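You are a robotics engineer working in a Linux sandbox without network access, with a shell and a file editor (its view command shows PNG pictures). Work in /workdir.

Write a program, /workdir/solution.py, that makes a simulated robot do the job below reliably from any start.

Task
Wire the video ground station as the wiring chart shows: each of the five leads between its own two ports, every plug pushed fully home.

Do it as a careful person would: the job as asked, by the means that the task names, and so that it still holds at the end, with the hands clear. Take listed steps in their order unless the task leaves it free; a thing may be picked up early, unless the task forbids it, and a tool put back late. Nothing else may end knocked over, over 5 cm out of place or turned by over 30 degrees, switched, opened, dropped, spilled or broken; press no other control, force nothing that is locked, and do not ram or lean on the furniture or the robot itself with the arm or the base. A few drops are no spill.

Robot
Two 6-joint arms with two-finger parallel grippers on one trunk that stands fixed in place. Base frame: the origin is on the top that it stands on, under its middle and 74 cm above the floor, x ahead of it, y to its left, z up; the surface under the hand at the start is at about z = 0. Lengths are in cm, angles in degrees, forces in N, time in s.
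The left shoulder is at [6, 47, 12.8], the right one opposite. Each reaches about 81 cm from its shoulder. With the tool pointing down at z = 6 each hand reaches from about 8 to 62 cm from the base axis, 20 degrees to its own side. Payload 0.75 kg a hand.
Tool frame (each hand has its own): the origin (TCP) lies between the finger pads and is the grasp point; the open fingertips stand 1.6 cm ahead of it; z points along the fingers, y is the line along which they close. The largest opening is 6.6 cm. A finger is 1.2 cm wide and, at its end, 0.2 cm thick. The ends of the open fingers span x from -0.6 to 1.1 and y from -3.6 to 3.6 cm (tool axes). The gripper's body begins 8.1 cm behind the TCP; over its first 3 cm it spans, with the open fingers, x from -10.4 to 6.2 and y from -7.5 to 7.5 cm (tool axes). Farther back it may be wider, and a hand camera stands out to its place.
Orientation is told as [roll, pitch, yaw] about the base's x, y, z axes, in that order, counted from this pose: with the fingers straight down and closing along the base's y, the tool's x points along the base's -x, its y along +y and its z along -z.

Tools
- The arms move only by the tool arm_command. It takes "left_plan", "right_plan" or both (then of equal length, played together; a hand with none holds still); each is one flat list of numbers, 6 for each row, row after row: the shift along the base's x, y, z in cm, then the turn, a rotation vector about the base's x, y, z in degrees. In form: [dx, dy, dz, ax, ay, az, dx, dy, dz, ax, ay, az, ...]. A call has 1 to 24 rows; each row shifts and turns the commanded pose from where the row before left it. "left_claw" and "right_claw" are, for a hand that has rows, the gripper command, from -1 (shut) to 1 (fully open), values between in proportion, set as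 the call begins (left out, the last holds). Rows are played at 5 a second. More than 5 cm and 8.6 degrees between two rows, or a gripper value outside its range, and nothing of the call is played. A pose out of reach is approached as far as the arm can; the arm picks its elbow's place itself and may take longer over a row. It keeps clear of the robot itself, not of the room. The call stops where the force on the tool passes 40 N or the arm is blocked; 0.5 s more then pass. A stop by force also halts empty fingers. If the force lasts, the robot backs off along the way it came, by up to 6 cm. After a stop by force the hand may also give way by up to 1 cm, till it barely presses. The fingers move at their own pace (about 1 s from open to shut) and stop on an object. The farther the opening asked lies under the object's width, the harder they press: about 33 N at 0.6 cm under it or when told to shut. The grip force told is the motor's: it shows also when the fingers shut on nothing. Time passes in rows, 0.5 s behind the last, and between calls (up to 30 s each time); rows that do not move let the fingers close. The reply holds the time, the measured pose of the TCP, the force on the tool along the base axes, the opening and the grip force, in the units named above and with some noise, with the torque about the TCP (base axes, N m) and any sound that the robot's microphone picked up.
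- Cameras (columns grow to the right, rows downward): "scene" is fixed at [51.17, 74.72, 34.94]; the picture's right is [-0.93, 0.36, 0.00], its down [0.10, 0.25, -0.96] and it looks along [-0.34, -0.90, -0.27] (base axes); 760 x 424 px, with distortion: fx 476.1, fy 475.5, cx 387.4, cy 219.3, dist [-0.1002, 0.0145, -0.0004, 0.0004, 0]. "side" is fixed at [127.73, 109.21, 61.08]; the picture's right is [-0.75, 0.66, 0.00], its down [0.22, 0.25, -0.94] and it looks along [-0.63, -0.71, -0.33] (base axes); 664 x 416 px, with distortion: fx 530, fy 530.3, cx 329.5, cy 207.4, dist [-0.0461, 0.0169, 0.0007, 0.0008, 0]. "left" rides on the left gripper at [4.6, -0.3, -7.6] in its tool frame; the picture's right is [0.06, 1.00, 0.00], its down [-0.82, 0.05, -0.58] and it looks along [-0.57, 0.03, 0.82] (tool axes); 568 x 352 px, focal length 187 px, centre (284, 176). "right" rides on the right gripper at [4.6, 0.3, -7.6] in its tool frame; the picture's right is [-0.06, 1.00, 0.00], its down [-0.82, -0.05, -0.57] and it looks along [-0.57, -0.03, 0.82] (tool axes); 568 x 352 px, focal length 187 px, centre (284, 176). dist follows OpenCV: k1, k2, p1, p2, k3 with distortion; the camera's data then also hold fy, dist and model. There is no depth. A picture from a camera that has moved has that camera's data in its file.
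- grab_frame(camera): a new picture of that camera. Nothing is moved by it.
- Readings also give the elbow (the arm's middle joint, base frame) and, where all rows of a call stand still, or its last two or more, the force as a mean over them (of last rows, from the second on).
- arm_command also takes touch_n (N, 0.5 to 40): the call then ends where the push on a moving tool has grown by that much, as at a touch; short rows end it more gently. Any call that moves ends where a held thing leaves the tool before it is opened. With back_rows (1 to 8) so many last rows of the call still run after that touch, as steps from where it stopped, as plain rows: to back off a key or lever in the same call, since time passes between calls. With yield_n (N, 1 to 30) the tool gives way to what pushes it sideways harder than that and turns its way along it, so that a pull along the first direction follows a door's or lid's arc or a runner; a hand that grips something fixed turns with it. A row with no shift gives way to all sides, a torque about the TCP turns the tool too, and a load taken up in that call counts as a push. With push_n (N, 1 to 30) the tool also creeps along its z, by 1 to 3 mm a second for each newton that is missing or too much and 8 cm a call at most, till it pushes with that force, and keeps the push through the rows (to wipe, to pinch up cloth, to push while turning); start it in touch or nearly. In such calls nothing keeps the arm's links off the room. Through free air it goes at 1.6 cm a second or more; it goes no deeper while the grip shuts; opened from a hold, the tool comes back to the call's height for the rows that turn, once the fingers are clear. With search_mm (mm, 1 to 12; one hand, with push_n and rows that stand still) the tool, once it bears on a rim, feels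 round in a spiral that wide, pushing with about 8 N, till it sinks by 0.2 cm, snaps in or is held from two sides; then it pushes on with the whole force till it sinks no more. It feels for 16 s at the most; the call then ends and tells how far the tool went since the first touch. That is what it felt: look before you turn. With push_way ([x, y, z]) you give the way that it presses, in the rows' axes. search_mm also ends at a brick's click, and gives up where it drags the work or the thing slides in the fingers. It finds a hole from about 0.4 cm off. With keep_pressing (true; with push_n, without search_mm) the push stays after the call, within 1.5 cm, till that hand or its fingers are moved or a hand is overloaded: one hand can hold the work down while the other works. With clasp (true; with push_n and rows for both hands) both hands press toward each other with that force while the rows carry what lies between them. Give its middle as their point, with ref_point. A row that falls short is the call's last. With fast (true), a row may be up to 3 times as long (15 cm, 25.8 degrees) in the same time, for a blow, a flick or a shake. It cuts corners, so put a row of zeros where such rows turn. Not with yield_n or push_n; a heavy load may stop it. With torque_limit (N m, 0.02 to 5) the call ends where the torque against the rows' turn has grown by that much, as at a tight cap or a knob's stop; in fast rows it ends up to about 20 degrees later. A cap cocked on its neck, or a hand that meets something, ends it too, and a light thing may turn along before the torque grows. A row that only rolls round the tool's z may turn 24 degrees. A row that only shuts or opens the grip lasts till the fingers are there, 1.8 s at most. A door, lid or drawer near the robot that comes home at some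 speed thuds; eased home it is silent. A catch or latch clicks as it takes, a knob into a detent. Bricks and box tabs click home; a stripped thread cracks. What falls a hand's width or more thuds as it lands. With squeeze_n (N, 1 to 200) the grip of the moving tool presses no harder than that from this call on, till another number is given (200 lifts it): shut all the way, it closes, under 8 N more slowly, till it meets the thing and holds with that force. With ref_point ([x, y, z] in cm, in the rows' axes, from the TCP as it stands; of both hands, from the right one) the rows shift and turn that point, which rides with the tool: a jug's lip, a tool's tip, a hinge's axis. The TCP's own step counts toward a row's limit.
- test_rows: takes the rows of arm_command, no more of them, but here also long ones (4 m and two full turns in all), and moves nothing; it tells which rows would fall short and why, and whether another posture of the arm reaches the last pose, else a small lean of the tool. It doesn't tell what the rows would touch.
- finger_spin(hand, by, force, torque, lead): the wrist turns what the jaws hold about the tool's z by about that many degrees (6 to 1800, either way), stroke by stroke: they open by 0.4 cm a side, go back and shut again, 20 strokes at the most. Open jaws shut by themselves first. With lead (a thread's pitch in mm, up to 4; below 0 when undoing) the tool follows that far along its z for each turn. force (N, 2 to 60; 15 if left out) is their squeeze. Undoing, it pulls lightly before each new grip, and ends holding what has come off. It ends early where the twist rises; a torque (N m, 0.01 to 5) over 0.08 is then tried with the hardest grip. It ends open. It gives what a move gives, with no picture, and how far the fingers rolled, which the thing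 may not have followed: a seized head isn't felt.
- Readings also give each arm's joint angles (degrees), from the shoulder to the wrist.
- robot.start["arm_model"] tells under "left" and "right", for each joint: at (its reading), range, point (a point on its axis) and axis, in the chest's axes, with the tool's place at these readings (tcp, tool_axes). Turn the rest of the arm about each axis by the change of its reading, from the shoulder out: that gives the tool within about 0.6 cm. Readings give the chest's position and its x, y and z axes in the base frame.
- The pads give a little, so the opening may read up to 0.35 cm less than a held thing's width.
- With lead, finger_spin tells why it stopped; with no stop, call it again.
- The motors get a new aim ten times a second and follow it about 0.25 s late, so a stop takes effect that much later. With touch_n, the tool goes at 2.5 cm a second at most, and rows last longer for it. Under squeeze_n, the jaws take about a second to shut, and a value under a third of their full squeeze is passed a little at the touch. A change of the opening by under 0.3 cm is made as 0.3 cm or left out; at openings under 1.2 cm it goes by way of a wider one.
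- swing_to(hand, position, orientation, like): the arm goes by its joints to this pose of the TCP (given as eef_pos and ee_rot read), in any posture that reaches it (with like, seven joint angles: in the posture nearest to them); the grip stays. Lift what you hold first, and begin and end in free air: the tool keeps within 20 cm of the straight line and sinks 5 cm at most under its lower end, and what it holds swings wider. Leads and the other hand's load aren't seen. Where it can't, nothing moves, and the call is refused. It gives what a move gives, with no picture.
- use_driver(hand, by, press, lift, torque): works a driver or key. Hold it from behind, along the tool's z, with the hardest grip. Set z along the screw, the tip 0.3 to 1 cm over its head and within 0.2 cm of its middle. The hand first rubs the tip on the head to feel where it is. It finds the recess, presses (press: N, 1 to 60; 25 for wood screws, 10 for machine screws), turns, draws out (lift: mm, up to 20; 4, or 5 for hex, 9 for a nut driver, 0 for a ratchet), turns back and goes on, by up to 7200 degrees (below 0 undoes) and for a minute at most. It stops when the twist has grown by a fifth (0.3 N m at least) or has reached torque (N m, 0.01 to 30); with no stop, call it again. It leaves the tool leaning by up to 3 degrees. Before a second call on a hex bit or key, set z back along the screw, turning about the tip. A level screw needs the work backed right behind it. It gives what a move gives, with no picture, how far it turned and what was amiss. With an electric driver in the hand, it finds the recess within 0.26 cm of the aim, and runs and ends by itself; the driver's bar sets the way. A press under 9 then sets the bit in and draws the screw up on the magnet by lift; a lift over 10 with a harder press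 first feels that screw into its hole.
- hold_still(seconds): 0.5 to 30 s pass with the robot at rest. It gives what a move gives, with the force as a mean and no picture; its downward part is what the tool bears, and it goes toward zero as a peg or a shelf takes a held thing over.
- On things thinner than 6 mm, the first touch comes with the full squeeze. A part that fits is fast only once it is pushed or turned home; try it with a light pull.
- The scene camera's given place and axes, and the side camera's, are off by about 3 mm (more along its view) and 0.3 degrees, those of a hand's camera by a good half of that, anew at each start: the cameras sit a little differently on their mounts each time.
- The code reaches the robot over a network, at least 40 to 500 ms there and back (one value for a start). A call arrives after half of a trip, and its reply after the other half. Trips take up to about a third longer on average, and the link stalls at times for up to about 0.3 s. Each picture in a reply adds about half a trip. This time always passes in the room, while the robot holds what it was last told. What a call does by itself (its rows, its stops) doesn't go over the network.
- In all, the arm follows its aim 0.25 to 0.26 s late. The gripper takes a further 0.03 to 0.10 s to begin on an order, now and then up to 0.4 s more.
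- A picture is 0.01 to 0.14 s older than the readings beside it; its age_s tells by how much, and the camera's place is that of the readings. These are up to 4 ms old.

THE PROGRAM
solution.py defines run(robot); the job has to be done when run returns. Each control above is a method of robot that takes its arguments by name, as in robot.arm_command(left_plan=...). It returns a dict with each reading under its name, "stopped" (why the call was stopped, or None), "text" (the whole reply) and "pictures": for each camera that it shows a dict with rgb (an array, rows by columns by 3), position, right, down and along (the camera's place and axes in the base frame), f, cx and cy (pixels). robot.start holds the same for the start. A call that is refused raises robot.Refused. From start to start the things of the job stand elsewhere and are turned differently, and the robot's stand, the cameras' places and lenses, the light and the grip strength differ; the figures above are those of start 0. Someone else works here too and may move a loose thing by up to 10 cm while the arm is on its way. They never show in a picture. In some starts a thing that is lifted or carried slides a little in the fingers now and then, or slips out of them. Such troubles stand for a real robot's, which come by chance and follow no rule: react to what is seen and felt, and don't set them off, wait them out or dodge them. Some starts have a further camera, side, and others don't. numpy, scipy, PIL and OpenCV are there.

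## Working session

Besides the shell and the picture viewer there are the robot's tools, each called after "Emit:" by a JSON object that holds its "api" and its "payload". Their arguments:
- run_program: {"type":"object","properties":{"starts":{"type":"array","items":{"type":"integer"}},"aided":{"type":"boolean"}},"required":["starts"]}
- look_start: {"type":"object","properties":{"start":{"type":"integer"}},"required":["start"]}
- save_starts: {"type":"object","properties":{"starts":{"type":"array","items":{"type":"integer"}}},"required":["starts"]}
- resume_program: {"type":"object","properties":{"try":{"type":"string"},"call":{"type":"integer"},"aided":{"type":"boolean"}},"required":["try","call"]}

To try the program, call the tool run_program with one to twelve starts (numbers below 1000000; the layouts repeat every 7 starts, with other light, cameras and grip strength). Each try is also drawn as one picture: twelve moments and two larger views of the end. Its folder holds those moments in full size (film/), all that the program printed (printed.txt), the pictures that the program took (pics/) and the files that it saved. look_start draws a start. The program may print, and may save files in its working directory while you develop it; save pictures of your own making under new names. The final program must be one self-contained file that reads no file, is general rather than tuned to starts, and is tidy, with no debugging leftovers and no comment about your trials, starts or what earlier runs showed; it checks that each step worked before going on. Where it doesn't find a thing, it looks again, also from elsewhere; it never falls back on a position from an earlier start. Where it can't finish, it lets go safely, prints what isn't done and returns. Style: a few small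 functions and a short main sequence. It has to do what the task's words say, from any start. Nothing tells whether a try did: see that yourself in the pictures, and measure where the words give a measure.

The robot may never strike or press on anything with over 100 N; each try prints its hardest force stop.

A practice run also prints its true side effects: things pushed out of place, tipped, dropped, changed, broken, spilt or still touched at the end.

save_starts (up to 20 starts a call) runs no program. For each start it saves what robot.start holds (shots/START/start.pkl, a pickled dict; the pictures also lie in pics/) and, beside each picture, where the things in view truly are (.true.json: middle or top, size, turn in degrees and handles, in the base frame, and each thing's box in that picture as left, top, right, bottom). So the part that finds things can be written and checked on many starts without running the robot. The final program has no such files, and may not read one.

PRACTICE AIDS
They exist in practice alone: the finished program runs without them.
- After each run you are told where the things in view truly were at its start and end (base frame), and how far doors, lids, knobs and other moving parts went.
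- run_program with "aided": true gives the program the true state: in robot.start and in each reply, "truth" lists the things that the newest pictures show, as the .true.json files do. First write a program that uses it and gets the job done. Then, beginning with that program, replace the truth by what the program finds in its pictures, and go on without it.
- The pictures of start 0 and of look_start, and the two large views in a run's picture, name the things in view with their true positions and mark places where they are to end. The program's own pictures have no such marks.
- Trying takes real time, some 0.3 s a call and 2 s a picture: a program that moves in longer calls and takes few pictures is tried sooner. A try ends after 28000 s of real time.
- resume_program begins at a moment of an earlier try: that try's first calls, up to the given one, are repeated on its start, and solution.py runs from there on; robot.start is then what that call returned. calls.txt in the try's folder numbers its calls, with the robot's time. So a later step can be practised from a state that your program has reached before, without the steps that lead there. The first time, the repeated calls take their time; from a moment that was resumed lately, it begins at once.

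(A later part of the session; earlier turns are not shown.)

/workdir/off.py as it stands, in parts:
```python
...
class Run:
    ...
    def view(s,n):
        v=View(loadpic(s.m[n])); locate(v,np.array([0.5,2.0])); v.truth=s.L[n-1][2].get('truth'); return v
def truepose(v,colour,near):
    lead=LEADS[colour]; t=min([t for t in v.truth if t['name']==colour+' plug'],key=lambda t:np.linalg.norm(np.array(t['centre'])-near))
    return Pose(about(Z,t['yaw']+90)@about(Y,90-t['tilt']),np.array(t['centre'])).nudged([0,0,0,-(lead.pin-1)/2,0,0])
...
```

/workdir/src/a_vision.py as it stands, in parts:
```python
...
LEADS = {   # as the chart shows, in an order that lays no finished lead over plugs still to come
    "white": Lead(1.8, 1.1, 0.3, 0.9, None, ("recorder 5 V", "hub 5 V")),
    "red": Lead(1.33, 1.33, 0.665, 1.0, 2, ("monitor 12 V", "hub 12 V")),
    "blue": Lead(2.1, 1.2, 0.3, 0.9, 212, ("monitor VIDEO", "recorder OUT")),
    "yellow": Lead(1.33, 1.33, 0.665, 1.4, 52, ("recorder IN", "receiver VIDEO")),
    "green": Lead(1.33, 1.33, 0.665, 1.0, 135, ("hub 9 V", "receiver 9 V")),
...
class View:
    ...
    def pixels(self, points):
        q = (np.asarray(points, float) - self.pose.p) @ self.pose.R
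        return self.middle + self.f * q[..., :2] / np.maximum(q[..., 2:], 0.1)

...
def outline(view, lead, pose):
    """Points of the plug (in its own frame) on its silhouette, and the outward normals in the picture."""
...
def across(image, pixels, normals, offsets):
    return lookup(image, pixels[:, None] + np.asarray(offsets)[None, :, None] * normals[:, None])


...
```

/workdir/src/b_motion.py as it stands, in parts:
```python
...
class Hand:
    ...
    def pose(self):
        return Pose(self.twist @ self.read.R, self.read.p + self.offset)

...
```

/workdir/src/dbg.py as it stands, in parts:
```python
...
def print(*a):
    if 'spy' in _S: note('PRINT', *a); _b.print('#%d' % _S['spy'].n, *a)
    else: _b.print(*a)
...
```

```bash
cd /workdir && cat build.sh && wc -l src/*.py && cat src/a_vision.py
```

```text
#!/bin/bash
cd /workdir
if [ "$1" = final ]; then cat src/a_vision.py src/b_motion.py src/c_job.py | grep -v '#DBG$' > solution.py
else cat src/a_vision.py src/b_motion.py src/c_job.py src/dbg.py $2 > solution.py; fi
python -c "exec(open('solution.py').read())" && wc -l solution.py
  382 src/a_vision.py
  120 src/b_motion.py
  284 src/c_job.py
   49 src/dbg.py
   75 src/x1.py
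  910 total
"""Wires the video ground station.

The hand cameras find their true pose from the grid on the cutting mat. In that frame each plug is
picked up, measured in the fingers, lined up with its port and pushed home. Lengths are in cm.
"""
from collections import namedtuple

import cv2
import numpy as np
from scipy import ndimage, optimize
from scipy.spatial.transform import Rotation

X, Y, Z = np.eye(3)
CELL = 5.0              # pitch of the mat's grid
CLEAR_ROWS = 135        # rows of a hand picture that the fingers leave free
BODY, RELIEF = 2.8, 1.0  # lengths of a plug's body and of its strain relief

Lead = namedtuple("Lead", "width height corner pin hue ports")
LEADS = {   # as the chart shows, in an order that lays no finished lead over plugs still to come
    "white": Lead(1.8, 1.1, 0.3, 0.9, None, ("recorder 5 V", "hub 5 V")),
    "red": Lead(1.33, 1.33, 0.665, 1.0, 2, ("monitor 12 V", "hub 12 V")),
    "blue": Lead(2.1, 1.2, 0.3, 0.9, 212, ("monitor VIDEO", "recorder OUT")),
    "yellow": Lead(1.33, 1.33, 0.665, 1.4, 52, ("recorder IN", "receiver VIDEO")),
    "green": Lead(1.33, 1.33, 0.665, 1.0, 135, ("hub 9 V", "receiver 9 V")),
}
HDMI, USB, BARREL, JACK = (1.6, 0.65, 0.02), (1.36, 0.61, 0.02), (0.72, 0.72, 0.36), (0.52, 0.52, 0.26)
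PANEL = {   # the station's front: each port's distance from the middle of the row, and its rim
    "monitor VIDEO": (-23.4, HDMI), "monitor 12 V": (-18.4, BARREL),
    "recorder OUT": (-11.6, HDMI), "recorder 5 V": (-7.2, USB), "recorder IN": (-3.1, JACK),
    "hub 12 V": (1.7, BARREL), "hub 5 V": (5.9, USB), "hub 9 V": (10.1, BARREL),
    "receiver VIDEO": (15.0, JACK), "receiver AUDIO": (19.2, JACK), "receiver 9 V": (23.4, BARREL),
}


class Trouble(Exception):
    """A step did not work out."""


# ---------------------------------------------------------------- geometry

def turn(vector):
    return Rotation.from_rotvec(vector).as_matrix()


def turn_of(matrix):
    return Rotation.from_matrix(matrix).as_rotvec()


def about(axis, degrees):
    return turn(axis * np.radians(degrees))


def bearing(direction):
    return np.degrees(np.arctan2(direction[1], direction[0]))


def wrapped(value, period=360):
    return (value + period / 2) % period - period / 2


def ramp(value, zero, one):
    return np.clip((value - zero) / (one - zero), 0, 1)


class Pose(namedtuple("Pose", "R p")):
    def __matmul__(self, other):
        return Pose(self.R @ other.R, self(other.p))

    def __call__(self, points):
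        return np.asarray(points, float) @ self.R.T + self.p

    def inverse(self):
        return Pose(self.R.T, -self.R.T @ self.p)

    def shifted(self, by):
        return Pose(self.R, self.p + by)

    def nudged(self, by):
        """Turned by by[:3] and shifted by by[3:], both in its own axes."""
        return self @ Pose(turn(by[:3]), np.asarray(by[3:], float))


def ahead(distance):
    return Pose(np.eye(3), distance * X)


def ring(x, width, height, corner, count=24):
    """Points on a rounded rectangle across the x axis."""
    a = (np.arange(count) + 0.5) * 2 * np.pi / count
    c, s = np.cos(a), np.sin(a)
    return np.c_[np.full(count, x), np.sign(c) * (width / 2 - corner) + corner * c,
                 np.sign(s) * (height / 2 - corner) + corner * s]


class View:
    """A hand camera's picture and the pose it was taken from."""

    def __init__(self, picture):
        self.rgb = picture["rgb"].astype(np.float32)
        self.f = picture["f"]
        self.middle = np.array([picture["cx"], picture["cy"]]) - 0.5
        axes = np.array([picture["right"], picture["down"], picture["along"]]).T
        self.pose = Pose(turn(turn_of(axes)), np.array(picture["position"], float))
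        top = cv2.blur(self.rgb[:CLEAR_ROWS], (5, 5)).reshape(-1, 3)
        colour = np.ptp(top, axis=1) / (top.max(1) + 10)
        self.grey = np.median(top[colour <= max(0.2, np.quantile(colour, 0.2))], axis=0) + 1

    def pixels(self, points):
        q = (np.asarray(points, float) - self.pose.p) @ self.pose.R
        return self.middle + self.f * q[..., :2] / np.maximum(q[..., 2:], 0.1)

    def sample(self, image, points):
        return lookup(image, self.pixels(points))


def lookup(image, pixels):
    pixels = pixels.astype(np.float32)
    return cv2.remap(image, pixels[..., 0], pixels[..., 1], cv2.INTER_LINEAR)


# ---------------------------------------------------------------- the camera's true pose, from the mat

def line_filter(angle):
    y, x = np.mgrid[-10:11, -10:11]
    s = (x * np.cos(angle) + y * np.sin(angle)) / 1.15
    t = (y * np.cos(angle) - x * np.sin(angle)) / 4.0
    bell = np.exp(-(s ** 2 + t ** 2) / 2)
    kernel = bell * (np.average(s ** 2, weights=bell) - s ** 2)
    return (kernel / np.linalg.norm(kernel)).astype(np.float32)


LINE_FILTERS = [line_filter(k * np.pi / 24) for k in range(24)]


def grid_marks(view):
    """Points on thin bright lines of the mat: their rays, their normals in the picture, their weights."""
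    rgb = view.rgb[:CLEAR_ROWS + 10]
    tone = np.sqrt(rgb.mean(2) + 10)
    response = np.array([cv2.filter2D(tone, -1, k) for k in LINE_FILTERS])
    soft, smooth = cv2.GaussianBlur(rgb, (0, 0), 1), cv2.GaussianBlur(tone, (0, 0), 1)
    soft /= view.grey
    plain = ndimage.maximum_filter(np.ptp(soft, axis=2) / (soft.max(2) + 0.1), 7) < 0.27
    plain &= ndimage.maximum_filter(smooth, 7) < 1.25 * ndimage.minimum_filter(smooth, 7)
    plain &= soft.mean(2) > 0.3
    plain[:4] = plain[-10:] = plain[:, :4] = plain[:, -4:] = False
    noise = 1.48 * np.median(np.abs(response[::6, plain])) if plain.any() else 1
    v, u = np.nonzero(plain & (response.max(0) > 4 * noise))
    k = response[:, v, u].argmax(0)
    best = response[k, v, u]

    def peak(before, after):
        return 0.5 * (before - after) / np.minimum(before - 2 * best + after, -1e-6)

    angle = (k + peak(response[k - 1, v, u], response[(k + 1) % 24, v, u])) * np.pi / 24
    normal = np.c_[np.cos(angle), np.sin(angle)]
    step = np.where(np.abs(normal[:, :1]) > np.abs(normal[:, 1:]), [1, 0], [0, 1])
    before, after = (response[k, v + s * step[:, 1], u + s * step[:, 0]] for s in (-1, 1))
    pixel = np.c_[u, v] + peak(before, after)[:, None] * step
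    crest = (best > before) & (best >= after)
    rays = np.c_[(pixel - view.middle) / view.f, np.ones(len(pixel))]
    return rays[crest], normal[crest], np.minimum(best[crest] / noise / 10, 1)


def skews(marks, R):
    """For each mark, its angle to the likelier set of grid lines, and the axis on which those are spaced."""
    rays, normal, _ = marks
    planes = np.array([np.cross(rays, R.T @ along) for along in (Y, X)])
    skew = (planes[..., 0] * normal[:, 1] - planes[..., 1] * normal[:, 0]) / np.linalg.norm(planes[..., :2], axis=2)
    axis = np.abs(skew).argmin(0)
    return np.choose(axis, skew), axis


def on_mat(marks, pose):
    rays = marks[0] @ pose.R.T
    return rays, pose.p + rays * (pose.p[2] / np.maximum(-rays[:, 2], 0.05))[:, None]


def fit_grid(marks, pose, grid, f, scales):
    """Pulls the marks onto the nearest grid lines; gives the support found and the pose."""
    each = np.arange(len(marks[0]))
    for scale in scales:
        skew, axis = skews(marks, pose.R)
        rays, line = on_mat(marks, pose)
        line[each, axis] -= wrapped(line[each, axis] - grid[axis], CELL)
        line[:, 2] = 0
        along = np.eye(3)[1 - axis]
        plane = np.cross(line - pose.p, along)
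        gain = f / np.linalg.norm((plane @ pose.R)[:, :2], axis=1)
        miss = (plane * rays).sum(1) * gain
        slope = np.c_[np.cross(rays, plane), np.cross(rays, along)].T * gain
        weight = marks[2] * np.exp(-0.5 * (skew / (0.06 + 0.008 * scale)) ** 2) / (1 + (miss / scale) ** 2) ** 2
        damping = scale ** 2 * np.diag([1000, 1000, 1000, 3, 3, 3])
        step = -np.linalg.solve((slope * weight) @ slope.T + damping, (slope * weight) @ miss)
        pose = Pose(turn(step[:3]) @ pose.R, pose.p + step[3:])
    return min(weight.sum(), 8 * weight[axis == 0].sum(), 4 * weight[axis == 1].sum()), pose


def locate(view, grid):
    """Corrects the view's pose if enough of the mat shows. With no grid given, its lines lie where they are seen."""
    marks = grid_marks(view)
    doubt, count = ([0.05] * 3 + [2, 2, 0.8], 120) if grid is None else ([0.04] * 3 + [0.6] * 3, 24)
    lines = np.zeros(2) if grid is None else grid
    starts = [Pose(turn(e[:3]) @ view.pose.R, view.pose.p + e[3:])
              for e in np.r_[np.zeros((1, 6)), np.random.default_rng(0).normal(size=(count, 6)) * doubt]]
    few = [part[::len(part) // 600 + 1] for part in marks]
    fits = [fit_grid(few, start, lines, view.f, (12, 10, 8, 6, 4, 3, 2, 1.5, 1)) for start in starts]
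    support, pose = fit_grid(marks, max(fits, key=lambda fit: fit[0])[1], lines, view.f, (1.5, 1, 1) + (0.7,) * 5)
    view.support, view.supports = support, (round(support), round(marks[2].sum()), sum(f[0] > 0.9 * max(g[0] for g in fits) for f in fits))  #DBG
    if support < 300:
        if grid is None:
            raise Trouble("the mat's grid is not made out")
        return grid
    slip = (pose.p - view.pose.p)[:2]
    kept = 0 * slip if grid is None else wrapped(slip, CELL)
    view.pose = pose.shifted(np.r_[kept - slip, 0])
    return wrapped(-slip, CELL) if grid is None else grid


# ---------------------------------------------------------------- the ports

def rim_points(width, height, corner):
    """Five points on each of a port's four sides, for three loops: on its bright rim, inside and outside."""
    loops = []
    for grow in (0, -0.13, 0.13):
        t = np.linspace(-0.6, 0.6, 5)
        side = np.c_[np.cos(t), np.sin(t)] if corner > 0.1 else np.c_[np.ones(5), t]
        sides = np.array([side @ about(Z, a)[:2, :2] for a in (0, 90, 180, 270)]) * [width / 2 + grow, height / 2 + grow]
        loops.append(np.insert(sides, 0, 0, axis=2))
    return np.array(loops)


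PORT_RIMS = np.array([rim_points(*rim) + at * Y for at, rim in PANEL.values()])


def rough_panel(views, tones, step=0.08):
    """Sweeps an upright plane through the room till rims show on it at the panel's spacing."""
    xs = np.arange(7, min(view.pose.p[0] for view in views) - 7, 0.1)
    y, z = np.meshgrid(np.arange(-36, 36, step), np.arange(1, 7, step))
    taps = {rim: np.round(rim_points(*rim)[:, :, ::2, :0:-1] / step).astype(int) for _, rim in PANEL.values()}
    votes = np.zeros((len(xs), *y.shape), np.float32)
    for x, layer in zip(xs, votes):
        for view, tone in zip(views, tones):
            face = np.pad(lookup(tone, 3 * view.pixels(np.dstack([x + 0 * y, y, z])) + 1), 14) / 3
            hits = {}
            for rim, loops in taps.items():
                on, inside, outside = (np.array([sum(face[14 + i:i - 14, 14 + j:j - 14] for i, j in side)
                                                 for side in loop]) for loop in loops)
                hits[rim] = ramp(on.min(0) - inside.mean(0) - np.ptp(outside, axis=0) / 2, 0, 0.3)
            layer += sum(np.roll(hits[rim], -round(at / step), 1) for at, rim in PANEL.values())
    best, k = votes.max(), np.unravel_index(votes.argmax(), votes.shape)
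    votes[tuple(slice(max(i - 8, 0), i + 9) for i in k)] = 0
    note("votes", best, votes.max())  #DBG
    if best < 1.4 * votes.max() + 1:
        raise Trouble("the ports are not made out")
    return np.array([xs[k[0]], y[k[1:]], z[k[1:]]])


def find_ports(views):
    """Fits the row of rims to the views; gives, by name, the pose in which a plug enters each port."""
    tones = [np.log(cv2.resize(v.rgb.mean(2), None, fx=3, fy=3, interpolation=cv2.INTER_CUBIC).clip(0) + 20)
             for v in views]

    def contrast(place):
        points = Pose(about(Z, place[3]), place[:3])(PORT_RIMS).reshape(1, -1, 3)
        tone = np.array([lookup(t, 3 * v.pixels(points) + 1) for v, t in zip(views, tones)])
        on, inside, outside = np.moveaxis(tone.reshape(len(views), *PORT_RIMS.shape[:-1]).mean(4), 2, 0)
        return (on - (inside + outside) / 2).clip(-0.5, 0.5).mean(2), (on - inside).min(2) > 0.03

    place = np.r_[rough_panel(views, tones), 0]
    for size in (1, 0.3):
        seen = contrast(place)[1]
        simplex = place + size * np.r_[np.zeros((1, 4)), np.diag([0.1, 0.05, 0.05, 0.3])]
        place = optimize.minimize(lambda q: -contrast(q)[0][seen].sum(), place, method="Nelder-Mead",
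                                  options={"initial_simplex": simplex, "xatol": 0.002}).x
    note("panel", place, contrast(place)[1].sum(0))  #DBG
    panel = Pose(about(Z, place[3]), place[:3])
    return {name: panel @ Pose(about(Z, 180), at * Y) for name, (at, _) in PANEL.items()}


# ---------------------------------------------------------------- the plugs

def solids(lead):
    """A plug's body, strain relief and first bit of cord; x points to its tip."""
    back = -BODY / 2
    return [np.r_[ring(-back, *lead[:3]), ring(back, *lead[:3])],
            np.r_[ring(back, 0.9, 0.9, 0.45), ring(back - RELIEF, 0.6, 0.6, 0.3)],
            np.r_[ring(back - RELIEF, 0.44, 0.44, 0.22), ring(back - RELIEF - 0.5, 0.44, 0.44, 0.22)]]


SOLIDS = {lead: solids(lead) for lead in LEADS.values()}


def tint(view, lead):
    """How much each pixel has the lead's colour: about 1 more on the lead than on the mat beside it."""
    hue, purity, value = cv2.split(cv2.cvtColor(cv2.GaussianBlur(view.rgb, (0, 0), 0.6) / view.grey, cv2.COLOR_RGB2HSV))
    if lead.hue is None:
        return np.log2(value + 0.15) * 1.2 - 0.3 - 2 * ramp(purity, 0.25, 0.4) * ramp(value, 0.3, 0.6)
    spread = (16, 10) if lead.hue < 90 else (35, 20)
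    return ramp(np.abs(wrapped(hue - lead.hue)), *spread) * ramp(purity, 0.3, 0.55) * ramp(value, 0.1, 0.2)


def outline(view, lead, pose):
    """Points of the plug (in its own frame) on its silhouette, and the outward normals in the picture."""
    hulls = []
    for solid in SOLIDS[lead]:
        pixel = view.pixels(pose(solid))
        order = cv2.convexHull(pixel.astype(np.float32), returnPoints=False)[:, 0]
        side = pixel[np.roll(order, -1)] - pixel[order]
        length = np.linalg.norm(side, axis=1) + 1e-9
        hulls.append((solid[order], pixel[order], side[:, ::-1] * [1, -1] / length[:, None], length))
    points, normals = [], []
    for hull in hulls[:2]:
        corners, _, normal, length = hull
        run = np.r_[0, np.cumsum(length)]
        at = np.arange(0, run[-1], max(1.5, run[-1] / 150))
        loop = np.array([np.interp(at, run, np.r_[c, c[0]]) for c in corners.T]).T
        pixel = view.pixels(pose(loop))
        free = np.all([(pixel @ h[2].T - (h[1] * h[2]).sum(1)).max(1) > 1 for h in hulls if h is not hull], axis=0)
        points.append(loop[free])
        normals.append(normal[np.searchsorted(run, at, "right") - 1][free])
    return np.vstack(points), np.vstack(normals)


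def across(image, pixels, normals, offsets):
    return lookup(image, pixels[:, None] + np.asarray(offsets)[None, :, None] * normals[:, None])


def overlap(view, mask, lead, pose, reach=2.5):
    """How well the lead's colour fills the plug's silhouette and ends at it, 1 at best."""
    points, normals = outline(view, lead, pose)
    if len(points) < 8:
        return 0.0
    inside, outside = across(mask, view.pixels(pose(points)), normals, [-reach, reach]).T
    return (inside - outside).clip(-1, 1).mean()


def fit_plug(view, mask, lead, guess, spread):
    """Fits the plug's silhouette to the picture's edges; spread tells how far the guess may be off."""
    pose, prior = guess, np.diag(1 / np.square(spread))
    for reach in (5, 4, 3, 2, 2, 2, 2):
        points, normals = outline(view, lead, pose)
        if len(points) < 8:
            return pose, 0.0
        pixels = view.pixels(pose(points))
        t = np.arange(-reach, reach + 0.1, 0.25)
        edge = np.linalg.norm(across(view.rgb, pixels, normals, t + 0.75) - across(view.rgb, pixels, normals, t - 0.75), axis=2)
        inside = np.minimum(across(mask, pixels, normals, t - 1.75), across(mask, pixels, normals, t - 3))
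        edge *= ramp(inside - across(mask, pixels, normals, t + 2), 0, 0.5)
        strongest = edge.max(1) + 1e-6
        near = (edge / strongest[:, None] - 0.6).clip(0) * (np.abs(t - t[edge.argmax(1)][:, None]) < 1.6) + 1e-9
        miss = near @ t / near.sum(1)
        slope = np.array([((view.pixels(pose.nudged(e)(points)) - pixels) * normals).sum(1) for e in 1e-3 * np.eye(6)]) / 1e-3
        weight = ramp(strongest, 0, 25) / (1 + (miss / (0.4 * reach)) ** 2) ** 2
        off = guess.inverse() @ pose
        pull = (slope * weight) @ miss - prior @ np.r_[turn_of(off.R), off.p]
        pose = pose.nudged(np.linalg.solve((slope * weight) @ slope.T + prior, pull))
    return pose, overlap(view, mask, lead, pose, 1.5)


LYING = (0.005, 0.01, 0.5, 0.5, 0.5, 0.01)  # doubt of a plug's roll, pitch, yaw (rad) and x, y, z: flat on the mat
LOOSE = (0.01, 0.2, 0.2, 0.5, 0.5, 0.5)      # and where it need not lie flat


def find_plugs(view, lead, front):
    """The poses of the lead's plugs that lie on the table in front of the station."""
    mask, level = tint(view, lead), lead.height / 2
    mask[CLEAR_ROWS + 40:] = 0
    y, x = np.meshgrid(view.pose.p[1] + np.arange(-28, 28, 0.1), np.arange(front + 1.5, 46, 0.1))
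    top = view.sample(mask, np.dstack([x, y, level + 0 * x])) > 0.5
    bulk = cv2.GaussianBlur(ndimage.distance_transform_edt(top) * 0.1, (0, 0), 4)
    peaks = np.argwhere((bulk == ndimage.maximum_filter(bulk, 19)) & (bulk > 0.25))
    found = []
    for i, j in sorted(peaks, key=lambda k: -bulk[tuple(k)])[:8]:
        poses = [Pose(about(Z, a), np.array([x[i, j], y[i, j], level])).nudged([0, 0, 0, s, 0, 0])
                 for a in range(0, 360, 12) for s in (-0.4, 0.2, 0.8)]
        rough = max(poses, key=lambda pose: overlap(view, mask, lead, pose))
        fits = [fit_plug(view, mask, lead, rough.nudged([0, 0, a, 0, 0, 0]), LYING) for a in (0, np.pi)]
        pose, match = max(fits, key=lambda fit: fit[1])
        note("cand", pose.p, bearing(pose.R[:, 0]) % 360, [round(float(f[1]), 2) for f in fits])  #DBG
        if match > 0.6 and all(np.linalg.norm(pose.p - other.p) > 1.2 for other in found):
            found.append(pose)
    return found
```

```bash
cd /workdir && cat src/b_motion.py src/dbg.py
```

```text
# ---------------------------------------------------------------- the hands

DOWN = np.diag([-1.0, 1, -1])
WIDEST = 6.6
FINGERTIPS = np.array([0.5, 0, 1.6])    # in the tool's frame
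HULL = [(x, y, z) for y, z, xs in ((7.5, -8.1, (-10.4, 6.2)), (3.5, -3, (-1, 2))) for x in xs for y in (-y, y)]
STILL = np.zeros(6)


def leaning(heading, tilt, place):
    """A tool pose whose fingers lean toward the heading, with the camera behind them."""
    return Pose(about(Z, heading) @ about(Y, -tilt) @ DOWN, np.array(place, float))


def step_between(start, end):
    """The row that leads from one pose to another."""
    return np.r_[end.p - start.p, np.degrees(turn_of(end.R @ start.R.T))]


class Hand:
    """One arm, steered by where its camera finds it on the mat."""

    def __init__(self, robot, side):
        self.robot, self.side, self.sign = robot, side, 1 if side == "left" else -1
        self.take(robot.start)
        self.mount = self.read.inverse() @ View(robot.start["pictures"][side]).pose
        self.twist, self.offset = np.eye(3), np.zeros(3)
        self.grid = self.ports = self.partner = None
        self.sent, self.parked = STILL, False

    def take(self, reply):
        angles = Rotation.from_euler("xyz", reply[self.side + "_ee_rot"], degrees=True)
        self.read = Pose(angles.as_matrix() @ DOWN, np.array(reply[self.side + "_eef_pos"], float))
        self.opening = reply[self.side + "_opening"]
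        self.force = np.array(reply[self.side + "_contact_force"], float)
        self.stopped = reply.get("stopped")

    @property
    def pose(self):
        return Pose(self.twist @ self.read.R, self.read.p + self.offset)

    @property
    def front(self):
        return max(port.p[0] for port in self.ports.values())

    def look(self):
        view = View(self.robot.grab_frame(camera=self.side)["pictures"][self.side])
        self.read = view.pose @ self.mount.inverse()
        view.pose = self.pose @ self.mount
        self.grid = locate(view, self.grid)
        true = view.pose @ self.mount.inverse()
        self.twist, self.offset = true.R @ self.read.R.T, true.p - self.read.p
        note("look", self.robot.n, view.supports[:2], "tcp", true.p, "twist", np.degrees(turn_of(self.twist)), "off", self.offset)  #DBG
        return view

    def play(self, rows, **options):
        if self.parked:
            self.partner.park()
            self.parked = False
        for first in range(0, len(rows), 24):
            plan = {self.side + "_plan": [float(n) for n in np.ravel(rows[first:first + 24])]}
            self.take(self.robot.arm_command(**plan, **options))
            self.sent = self.sent + np.sum(rows[first:first + 24], axis=0)
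            if self.stopped:
                return

    def move(self, *path, pace=2.5, rest=0, **options):
        rows = []
        for start, end in zip((self.pose,) + path, path):
            step = step_between(start, end)
            count = int(max(np.linalg.norm(step[:3]) / pace, np.linalg.norm(step[3:]) / 8)) + 1
            rows += [step / count] * count
        self.play(rows + [STILL] * rest, **options)

    def over(self, pose, height):
        """A path to the pose that keeps at that height on the way."""
        ends = (self.pose, pose)
        if np.linalg.norm(step_between(*ends)[:2]) < 1:
            return (pose,)
        return (*(end.shifted(max(height - end.p[2], 0) * Z) for end in ends), pose)

    def look_from(self, pose):
        self.move(*self.over(pose, 8), rest=1)
        return self.look()

    def reaches(self, *path):
        rows = [step_between(start, end) for start, end in zip((self.pose,) + path, path)]
        reply = self.robot.test_rows(**{self.side + "_plan": [float(n) for n in np.ravel(rows)]})
        note("test", self.side, path[-1].p, reply["text"][:200].replace("\n", " | "))  #DBG
        return "fall short" not in reply["text"]

    def clears(self, pose):
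        """Whether the gripper keeps off the devices, their aerials and the screen."""
        x, _, z = pose(HULL).T
        return np.all(z > np.select([x > self.front + 1, x > self.front - 2.5], [0, 8.5], 15.5))

    def grip(self, opening):
        self.play([STILL] * 2, **{self.side + "_claw": 2 * min(opening, WIDEST) / WIDEST - 1})

    def lower(self, pose):
        """Sinks to the pose, or to just where the fingers touch."""
        self.move(pose.shifted(0.7 * Z), pace=0.4, touch_n=12)
        idle = self.force[2]
        for _ in range(14):
            if self.stopped or self.force[2] - idle > 4:
                return self.play([np.r_[0.1 * Z, 0, 0, 0]])
            if self.pose.p[2] < pose.p[2]:
                return
            self.play([np.r_[-0.12 * Z, 0, 0, 0]])

    def swing_clear(self):
        self.take(self.robot.swing_to(hand=self.side, position=[28, 36 * self.sign, 22], orientation=[0, 0, 180]))
        self.parked = True

    def park(self):
        if not self.parked:
            self.move(*self.over(leaning(180, 0, [28, 36 * self.sign, 22]), 12), pace=4)
            self.parked = True


import pickle as _pickle, time as _time, builtins as _b, traceback as _tb
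np.set_printoptions(precision=2, suppress=True, linewidth=220, legacy='1.25')
_LOG, _NOTES, _S = [], [], {}
def note(*a):
    _NOTES.append(' '.join(('%.2f' % x if isinstance(x, (float, np.floating)) else str(x)) for x in a))
def print(*a):
    if 'spy' in _S: note('PRINT', *a); _b.print('#%d' % _S['spy'].n, *a)
    else: _b.print(*a)
class _Spy:
    def __init__(s, robot): s._r = robot; s.start = robot.start; s.Refused = robot.Refused; s.n = 0; s.truth = robot.start.get('truth'); _S['spy'] = s
    def __getattr__(s, name):
        def call(**k):
            s.n += 1
            try: r = getattr(s._r, name)(**k)
            except Exception as e: _LOG.append(('refused', k, {'text': str(e)})); note('REFUSED', name, e); raise
            _LOG.append((name, k, {a: b for a, b in r.items() if a != 'pictures'}))
            if r.get('truth'): s.truth = r['truth']
            if name == 'grab_frame': _S['side'] = k['camera']
            if 't' in r and name != 'test_rows':
                h = k.get('hand') or ('left' if 'left_plan' in k else 'right')
                extra = [l[:150] for l in r['text'].split('\n') if not l.startswith(('left_', 'right_', 'chest', 't:', 'left joints', 'right joints', 'stops so far'))]
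                d = np.reshape(k.get(h + '_plan', [0] * 6), (-1, 6))
                note(f"  #{s.n} t={r['t']:.0f} {h[0]} {len(d)}x", d.sum(0), f"p={r[h+'_eef_pos']} r={r[h+'_ee_rot']} F={r[h+'_contact_force']} o={r[h+'_opening']} w={r[h+'_joint angles'][-1]}", extra or '')
            return r
        return call
def _dump():
    open('notes.txt', 'w').write('\n'.join(_NOTES) + '\n'); _pickle.dump(_LOG, open('log.pkl', 'wb'))
def _desc(p): return f"{p.p} hd {bearing(p.R[:,0])%360:.1f} pitch {np.degrees(np.arcsin(-p.R[2,0])):.1f}"
def _true(lead, pose):
    if 'spy' not in _S: return ''
    colour = [c for c in LEADS if LEADS[c] is lead][0]
    T = [t for t in _S['spy'].truth or [] if t['name'] == colour + ' plug']
    if not T: return ''
    grid = _S['hands'][_S['side']].grid
    off = np.r_[wrapped(grid - [0.5, 2.0], 5), 0]
    c = pose([(lead.pin - 1) / 2, 0, 0]) - off
    t = min(T, key=lambda t: np.linalg.norm(np.array(t['centre']) - c))
    return f"TRUE d={c - t['centre']} yaw {(t['yaw'] + 90) % 360} pitch {90 - t['tilt']}"
_init = Hand.__init__
def _new(s, robot, side): _init(s, robot, side); _S.setdefault('hands', {})[side] = s
Hand.__init__ = _new
if 'run' in globals():
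    _run = run
    def run(robot):
        try: _run(_Spy(robot))
        except BaseException: note(_tb.format_exc()); raise
        finally: _dump()
```

```bash
cd /workdir && cat src/c_job.py
```

```text
# ---------------------------------------------------------------- finding things

def survey(hand):
    """Finds the ports as this hand's camera sees them, from farther back if need be."""
    for back in (0, 3, 6):
        try:
            hand.grid = None
            hand.look_from(leaning(180, 0, [26 + back, 14 * hand.sign, 13 + back / 2]))
            spots = [(20, 24, 9), (18, 18, 7), (20, 12, 9), (18, 6, 7), (20, 0, 9)]
            hand.ports = find_ports([hand.look_from(leaning(180, 25, [x + back, y * hand.sign, z])) for x, y, z in spots])
            note("port", hand.ports["hub 5 V"].p - np.r_[hand.grid, 0])  #DBG
            return
        except Trouble as trouble:
            print(f"{hand.side} hand: {trouble}")
    raise Trouble("the station is not found")


def hand_for(hands, y):
    """The hand on that side; in the middle, the one that is at work."""
    return max(hands, key=lambda hand: hand.sign * y - 6 * hand.parked)


def search(hands, lead, around, count):
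    """Looks over the table, from around that y outward, till so many loose plugs of the lead are seen."""
    spots = [(x, y) for x in (9, 17, 24) for y in (-38, -26, -14, 0, 14, 26, 38) if x < 24 or y]
    found = []
    for x, y in sorted(spots, key=lambda spot: spot[0] + abs(spot[1] - around)):
        hand = hand_for(hands, y)
        if hand.opening < 4:
            hand.grip(WIDEST)
        view = hand.look_from(leaning(180, 15, [hand.front + x, y, 12]))
        for plug in find_plugs(view, lead, hand.front):
            if all(np.linalg.norm(plug.p - other.p) > 2.5 for other in found):
                found.append(plug)
        if len(found) >= count:
            break
    if not found:
        raise Trouble("no loose plug is found")
    return found[:count]


def close_look(hand, lead, near):
    """The pose of the plug that lies about there, seen from close above."""
    heading = 180 + np.clip(wrapped(bearing(near.R[:, 0]) - 180), -15, 15)
    view = hand.look_from(leaning(heading, 20, [max(near.p[0], hand.front + 4), near.p[1], 7]))
    plugs = [plug for plug in find_plugs(view, lead, hand.front) if np.linalg.norm(plug.p - near.p) < 3.5]
    if not plugs:
        raise Trouble("the plug is not where it was seen")
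    return refit(view, lead, min(plugs, key=lambda plug: np.linalg.norm(plug.p - near.p)))


def refit(view, lead, guess):
    """The plug's pose in a near view: flat on the mat, unless it is clearly propped up."""
    mask = tint(view, lead)
    loose, match = fit_plug(view, mask, lead, guess, LOOSE)
    note("refit", match, _desc(loose), _true(lead, loose))  #DBG
    if match < 0.4:
        raise Trouble("the plug is not where it was seen")
    if abs(loose.R[2, 0]) > 0.08 or loose.p[2] > lead.height / 2 + 0.25:
        return loose
    flat = Pose(about(Z, bearing(loose.R[:, 0])), np.r_[loose.p[:2], lead.height / 2])
    return fit_plug(view, mask, lead, flat, LYING)[0]


def at_port(hand, lead, port):
    """The pose of the lead's plug in that port and how far it is from home, or None if there is none."""
    home = port @ ahead(-BODY / 2)
    view = hand.look_from(leaning(180, 25, home.p + [1.5, 0, 4.5]))
    mask = tint(view, lead)
    fits = [fit_plug(view, mask, lead, home @ ahead(-out), (0.01, 0.03, 0.03, 0.5, 0.1, 0.04)) for out in (0, 0.5)]
    plug, match = max(fits, key=lambda fit: fit[1])
    note("at_port", match, (home.inverse() @ plug).p, _desc(plug), _true(lead, plug))  #DBG
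    return (plug, -(home.inverse() @ plug).p[0]) if match > 0.5 else None


# ---------------------------------------------------------------- handling a plug

Hold = namedtuple("Hold", "swerve tilt")    # the hand's turn from the plug's heading, and its lean
HOLDS = [Hold(swerve, 30) for swerve in (0, 15, -15, 30, -30)]   # these serve for plugging in
MAKESHIFTS = [Hold(swerve, 5) for swerve in (0, 30, -30, 180, 150, -150)]


def straddling(lead, plug, hold):
    """The tool pose with the fingertips beside the plug, down to its underside."""
    tips = plug([0.1, 0, 0]) + (0.6 * np.sin(np.radians(hold.tilt)) - lead.height / 2) * Z
    return leaning(bearing(plug.R[:, 0]) + hold.swerve, hold.tilt, tips) @ Pose(np.eye(3), -FINGERTIPS)


def choose_hold(hands, lead, plug, name):
    """The hand and hold to take the plug with, and whether they also bring it into the port."""
    order = sorted(hands, key=lambda hand: -hand.sign * hand.ports[name].p[1])
    serving = [hand for hand in order if hand is order[0] or abs(hand.ports[name].p[1]) < 4.5]
    for holds, able in ((HOLDS, serving), (HOLDS + MAKESHIFTS, order)):
        for hold in holds:
            for hand in able:
                pose = straddling(lead, plug, hold)
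                if hand.clears(pose) and hand.reaches(pose.shifted(6 * Z), pose):
                    return hand, hold, able is serving
    raise Trouble("the plug lies out of reach")


def pick(hand, lead, plug, hold):
    """Takes the plug; gives its pose in the tool's frame."""
    hand.grip(lead.width + 1.1 + 0.03 * abs(wrapped(hold.swerve, 180)))
    plug = refit(hand.look_from(straddling(lead, plug, hold).shifted(3 * Z)), lead, plug)
    above = straddling(lead, plug, hold).shifted(1.6 * Z)
    hand.move(above)
    plug = refit(hand.look(), lead, plug)
    hand.lower(straddling(lead, plug, hold).shifted(-0.3 * Z))
    note("bottom", step_between(straddling(lead, plug, hold), hand.pose))  #DBG
    hand.grip(0)
    if not -0.45 < hand.opening - lead.width < 0.1:
        raise Trouble("the fingers did not close on the plug alone")
    view = hand.look()
    between = plug.inverse() @ hand.pose
    aligned = about(Z, wrapped(bearing(hand.pose.R[:, 1]) - 90 - bearing(plug.R[:, 0]), 180)) @ plug.R
    plug = refit(view, lead, Pose(aligned, plug([0, between(FINGERTIPS)[1], 0])))
    note("held", _desc(plug), _true(lead, plug))  #DBG
    return hand.pose.inverse() @ plug


def recheck(hand, lead, grip):
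    """The plug's pose in the tool's frame, measured anew if it has slid in the fingers."""
    view = hand.look()
    if hand.opening < lead.width - 0.5:
        raise Trouble("the plug slipped out")
    mask, expected = tint(view, lead), hand.pose @ grip
    plug, match = fit_plug(view, mask, lead, expected, LOOSE)
    slid = expected.inverse() @ plug
    note("recheck", match, overlap(view, mask, lead, expected, 1.5), slid.p, np.degrees(turn_of(slid.R)), _desc(expected), _true(lead, plug))  #DBG
    if match < 0.4 or np.linalg.norm(slid.p) > 0.6 or abs(plug.R[2] @ hand.pose.R[:, 2]) > 2:
        raise Trouble("the plug has shifted in the fingers")
    if np.linalg.norm(slid.p) > 0.12 or np.linalg.norm(turn_of(slid.R)) > 0.07:
        return hand.pose.inverse() @ plug
    return grip


def line_up(hand, tip, port):
    """Brings the tip before the port, always by the same stroke, so that the joints' friction repeats."""
    for _ in range(8):
        if np.abs((port.inverse() @ hand.pose @ tip).p - [-0.5, 0, 0]).dot([0.2, 1, 1]) < 0.11:
            return
        hand.move(*(port @ ahead(-gap) @ tip.inverse() for gap in (2, 0.5)), pace=0.5, rest=1)


def lean_on(hand, tip, port, step, enough):
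    """Pushes or pulls in small steps, keeping the plug straight, till enough(depth, load); then eases off."""
    start, sent, idle = hand.pose, hand.sent, hand.force
    for _ in range(45):
        at = port.inverse() @ hand.pose @ tip
        load = abs((hand.force - idle) @ port.R[:, 0])
        note("lean", at.p, np.degrees(turn_of(at.R)), hand.force - idle)  #DBG
        if enough(at.p[0], load) or load > 26 or hand.stopped:
            break
        aside = at.p[1:] - at.p[1:].clip(-0.03, 0.03)
        hand.move(port @ Pose(np.eye(3), at.p + np.r_[step, -aside]) @ tip.inverse(), rest=1)
    if not hand.stopped:
        hand.play([(step_between(start, hand.pose) - hand.sent + sent) / 5] * 5 + [STILL])
    return (port.inverse() @ hand.pose @ tip).p[0]


def insert(hand, lead, grip, port):
    """Carries the held plug to the port and pushes it home."""
    def tip():
        return grip @ ahead(BODY / 2 + lead.pin)

    def enough(depth, load):
        return depth > lead.pin - 0.12 and load > 14 or depth > lead.pin + 0.2 or depth < 0.1 and load > 10

    hand.move(*hand.over(port @ ahead(-3) @ tip().inverse(), 7.5), pace=1.5, rest=1)
    for miss in ((0, 0), (0, 0), (0, 0.1), (0, -0.1)):
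        aim = port.nudged([0, 0, 0, 0, *miss])
        for _ in range(2):
            grip = recheck(hand, lead, grip)
            line_up(hand, tip(), aim)
        lean_on(hand, tip(), aim, 0.3, enough)
        grip = recheck(hand, lead, grip)
        if (port.inverse() @ hand.pose @ tip()).p[0] > lead.pin - 0.14:
            return
        lean_on(hand, tip(), aim, -0.3, lambda depth, load: depth < -0.5)
    raise Trouble("the plug does not go home")


def set_down(hand, lead, place, hold):
    """Lays the held plug on the mat, pointing at the station."""
    pose = straddling(lead, Pose(about(Z, 180), np.r_[place[:2], lead.height / 2]), hold)
    hand.move(hand.pose.shifted(1.5 * X))
    hand.move(*hand.over(pose.shifted(2 * Z), 6), pace=1.5)
    hand.lower(pose)


def let_go(hand, lead):
    hand.grip(lead.width + 1.1)
    hand.move(hand.pose.shifted([0.5, 0, 3.5]), pace=1)


def connect(hands, lead, plug, name):
    """Takes the plug and pushes it home in that port, or else lays it down where it is easier to take."""
    hand, hold, direct = choose_hold(hands, lead, plug, name)
    if plug.p[2] < 2:
        plug = close_look(hand, lead, plug)
        hand, hold, direct = choose_hold(hands, lead, plug, name)
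    port = hand.ports[name]
    try:
        grip = pick(hand, lead, plug, hold)
        try:
            if not direct:
                raise Trouble("the plug needs another hold")
            insert(hand, lead, grip, port)
        except Trouble:
            y = plug.p[1] if port.p[1] * plug.p[1] > 0 else 0
            set_down(hand, lead, [hand.front + 9, y], Hold(hold.swerve // 150 * 180 % 360, hold.tilt))
            raise
    finally:
        let_go(hand, lead)
    return hand


# ---------------------------------------------------------------- the job

def next_pair(hands, lead, names):
    """The loose plug and the free port to do next: left to left, right to right, and away from the other plug."""
    ys = {name: hands[0].ports[name].p[1] for name in names}
    plugs = search(hands, lead, 1.3 * np.mean(list(ys.values())), len(names))
    if len(plugs) == 1:
        return plugs[0], min(names, key=lambda name: abs(ys[name] - plugs[0].p[1]))
    plugs.sort(key=lambda plug: plug.p[1])
    names = sorted(names, key=ys.get)
    first = max((0, 1), key=lambda k: abs(ys[names[k]] - plugs[1 - k].p[1]))
    return plugs[first], names[first]


def is_home(hands, lead, name):
    """Looks at the port; a plug that hangs in it short of home is pushed again."""
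    for again in (True, False):
        hand = hand_for(hands, 3 * hands[0].ports[name].p[1])
        seen = at_port(hand, lead, hand.ports[name])
        if seen is None or seen[1] < 0.16:
            return seen is not None
        if again:
            connect(hands, lead, seen[0], name)
    return False


def wire(hands, colour, todo):
    """Plugs the lead into those of its ports that are still to do."""
    lead = LEADS[colour]
    for _ in range(8):
        names = [name for name in lead.ports if name in todo]
        if not names:
            return
        try:
            plug, name = next_pair(hands, lead, names)
            note("JOB", colour, name, _desc(plug), _true(lead, plug))  #DBG
            connect(hands, lead, plug, name)
            if is_home(hands, lead, name):
                todo.remove(name)
        except Trouble as trouble:
            print(f"{colour} lead: {trouble}")


def run(robot):
    hands = left, right = Hand(robot, "left"), Hand(robot, "right")
    left.partner, right.partner = right, left
    leads = {name: lead for lead in LEADS.values() for name in lead.ports}
    todo = set(leads)
    try:
        for hand in hands:
            hand.swing_clear()
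        for hand in hands:
            survey(hand)
        for _ in range(2):
            for colour in LEADS:
                wire(hands, colour, todo)
            todo = {name for name in reversed(PANEL) if name in leads and not is_home(hands, leads[name], name)}
            if not todo:
                break
    except (Trouble, robot.Refused) as trouble:
        print(trouble)
    for hand in hands:
        hand.park()
    print("Not plugged in: " + ", ".join(sorted(todo)) if todo else "All five leads are wired.")
```

```bash
cd /workdir && cat t12.py off.py pic.py; ls runs; nproc
```

```text
exec(open('off.py').read())
ims=[]
for run,col,ns,near in (('006_start2','white',(215,219,227,243,255,271),[15,-7.7,3]),('006_start4','white',(200,204,212),[15,-7.7,3]),('006_start6','green',(28,32,38),[15,22,3])):
    R=Run(run); lead=LEADS[col]
    for n in ns:
        n=min(R.m,key=lambda k:abs(k-n)); v=R.view(n); t=truepose(v,col,v.pose([0,-2,9]))
        p,q=fit_plug(v,tint(v,lead),lead,t.nudged([0,np.radians(3),0,0.1,0.05,0.1]),(0.01,0.2,0.1,0.5,0.3,0.5))
        print(n,'true',desc(t),'| fit',desc(p),round(q,2)); ims.append(over(v,lead,[p],55,3))
sheet(ims,6)
exec(open('src/a_vision.py').read()); exec(open('src/b_motion.py').read()); exec(open('src/c_job.py').read()); exec(open('src/dbg.py').read())
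import pickle,os
from dev import loadpic
from pic import picmap
class Run:
    def __init__(s,name): s.d='runs/'+name; s.m=picmap(s.d); s.L=pickle.load(open(s.d+'/log.pkl','rb'))
    def view(s,n):
        v=View(loadpic(s.m[n])); locate(v,np.array([0.5,2.0])); v.truth=s.L[n-1][2].get('truth'); return v
def truepose(v,colour,near):
    lead=LEADS[colour]; t=min([t for t in v.truth if t['name']==colour+' plug'],key=lambda t:np.linalg.norm(np.array(t['centre'])-near))
    return Pose(about(Z,t['yaw']+90)@about(Y,90-t['tilt']),np.array(t['centre'])).nudged([0,0,0,-(lead.pin-1)/2,0,0])
def over(v,lead,poses,half=70,sc=4,gamma=0.6):
    c=np.round(v.pixels(poses[0].p)).astype(int); x0,y0=np.clip(c-half,0,[568-2*half,352-2*half])
    im=cv2.resize((255*(v.rgb[y0:y0+2*half,x0:x0+2*half]/255)**gamma).astype(np.uint8),None,fx=sc,fy=sc,interpolation=cv2.INTER_CUBIC)[...,::-1].copy()
    for p,col in zip(poses,((255,0,255),(0,255,255),(255,255,0),(0,0,255))):
        for q in v.pixels(p(outline(v,lead,p)[0]))[::2]: cv2.circle(im,tuple(np.round((q-[x0,y0]+.5)*sc-.5).astype(int)),1,col,-1)
    return im
def sheet(ims,cols=3):
    ims=list(ims)+[0*ims[0]]*(-len(ims)%cols)
    cv2.imwrite('v/a.png',np.vstack([np.hstack(ims[i:i+cols]) for i in range(0,len(ims),cols)]))
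def desc(p): return f"{p.p} hd {bearing(p.R[:,0])%360:.1f} pitch {np.degrees(np.arcsin(-p.R[2,0])):.1f} roll {np.degrees(np.arcsin(p.R[2,1])):.1f}"
import pickle,glob,sys,re
def picmap(run):
    L=pickle.load(open(run+'/log.pkl','rb'))
    fs=[f for f in sorted(glob.glob(run+'/pics/*.png'),key=lambda f:int(f.split('/')[-1].split('_')[0])) if not f.split('/')[-1].startswith('000')]
    ns=[i+1 for i,l in enumerate(L) if l[0]=='grab_frame']
    return dict(zip(ns,fs))
if __name__=='__main__':
    # pic.py run scale cols crop|- n...
    import subprocess,os
    run,sc,cols,crop=sys.argv[1:5]; m=picmap('runs/'+run)
    if os.path.exists('v/a.png'): os.remove('v/a.png')
    subprocess.run(['python','mont.py','v/a.png',sc,cols]+[m[int(n)]+('' if crop=='-' else '@'+crop) for n in sys.argv[5:]])
002_start1
003_start1
004_start4
004_start5
005_start2
005_start4
005_start6
006_start2
006_start4
006_start6
2
```

```bash
cd /workdir && python t12.py && python - <<'E'
exec(open('off.py').read())
R=Run('006_start6'); v=R.view(min(R.m,key=lambda k:abs(k-32)))
lead=LEADS['green']; t=truepose(v,'green',v.pose([0,-2,9]))
hsv=cv2.cvtColor(cv2.GaussianBlur(v.rgb, (0, 0), 0.6) / v.grey, cv2.COLOR_RGB2HSV)
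pts,nrm=outline(v,lead,t)
a=across(hsv,v.pixels(t(pts)),nrm,[-2,2])
print(v.grey); print(a[::6].reshape(-1,6))
E
```

```text
217 true [21.75 -4.21  0.6 ] hd 191.0 pitch -0.0 roll 0.0 | fit [21.76 -4.25  0.61] hd 191.3 pitch -0.4 roll 0.1 0.93
219 true [21.35 -4.81  3.7 ] hd 192.0 pitch -1.0 roll 0.0 | fit [21.31 -4.81  3.82] hd 191.3 pitch -8.2 roll 0.2 0.89
227 true [15.45 -7.6   3.6 ] hd 180.0 pitch -0.0 roll 0.0 | fit [15.46 -7.67  3.6 ] hd 179.9 pitch -0.8 roll 0.1 0.92
243 true [14.65 -7.8   3.7 ] hd 179.0 pitch 1.0 roll 0.0 | fit [14.68 -7.83  3.7 ] hd 179.0 pitch 0.2 roll 0.0 0.95
255 true [14.45 -7.8   3.7 ] hd 178.0 pitch 4.0 roll 0.0 | fit [14.46 -7.82  3.79] hd 178.1 pitch 3.0 roll -0.1 0.95
271 true [14.15 -7.8   3.7 ] hd 179.0 pitch 4.0 roll 0.0 | fit [14.15 -7.79  3.77] hd 178.8 pitch 3.5 roll -0.2 0.92
202 true [24.26 -5.93  0.6 ] hd 211.0 pitch -0.0 roll 0.0 | fit [24.24 -5.98  0.58] hd 211.0 pitch -0.6 roll -0.1 0.93
204 true [23.86 -6.13  3.8 ] hd 212.0 pitch -2.0 roll 0.0 | fit [23.81 -6.18  3.81] hd 211.7 pitch -2.6 roll -0.1 0.9
212 true [15.45 -7.6   3.5 ] hd 180.0 pitch -0.0 roll 0.0 | fit [15.41 -7.61  3.56] hd 180.3 pitch -1.1 roll -0.2 0.93
30 true [22.3 21.5  0.7] hd 170.0 pitch -0.0 roll 0.0 | fit [22.22 21.5   0.68] hd 169.4 pitch -1.2 roll -0.0 0.44
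32 true [21.9 21.4  4.9] hd 169.0 pitch -1.0 roll 0.0 | fit [21.78 21.34  4.84] hd 169.5 pitch -1.8 roll 0.0 0.33
38 true [15.4 22.8  3.4] hd 180.0 pitch -1.0 roll 0.0 | fit [15.24 22.79  3.33] hd 180.8 pitch -3.5 roll -0.0 0.45
[ 97.12 102.88 107.52]
[[130.57   0.5    0.31  84.72   0.11   0.3 ]
 [123.83   0.44   0.29 109.1    0.35   0.21]
 [112.81   0.22   0.35 103.8    0.22   0.25]
 [120.06   0.32   0.52  43.66   0.27   0.76]
 [125.02   0.35   0.63 185.09   0.29   0.61]
 [135.67   0.4    0.75 217.61   0.67   0.93]
 [110.86   0.38   0.75 179.01   0.21   0.55]
 [ 99.22   0.23   0.82  79.58   0.12   0.26]
 [109.71   0.2    0.27  88.21   0.14   0.24]
 [ 94.34   0.22   0.18  82.1    0.12   0.23]
 [132.39   0.43   0.27  34.57   0.07   0.32]
 [147.03   0.27   0.44 154.01   0.01   0.96]
 [125.36   0.41   0.44 130.8    0.04   0.68]
 [127.     0.22   0.61 177.46   0.01   0.89]
 [128.72   0.46   0.52  91.51   0.05   0.56]]
```

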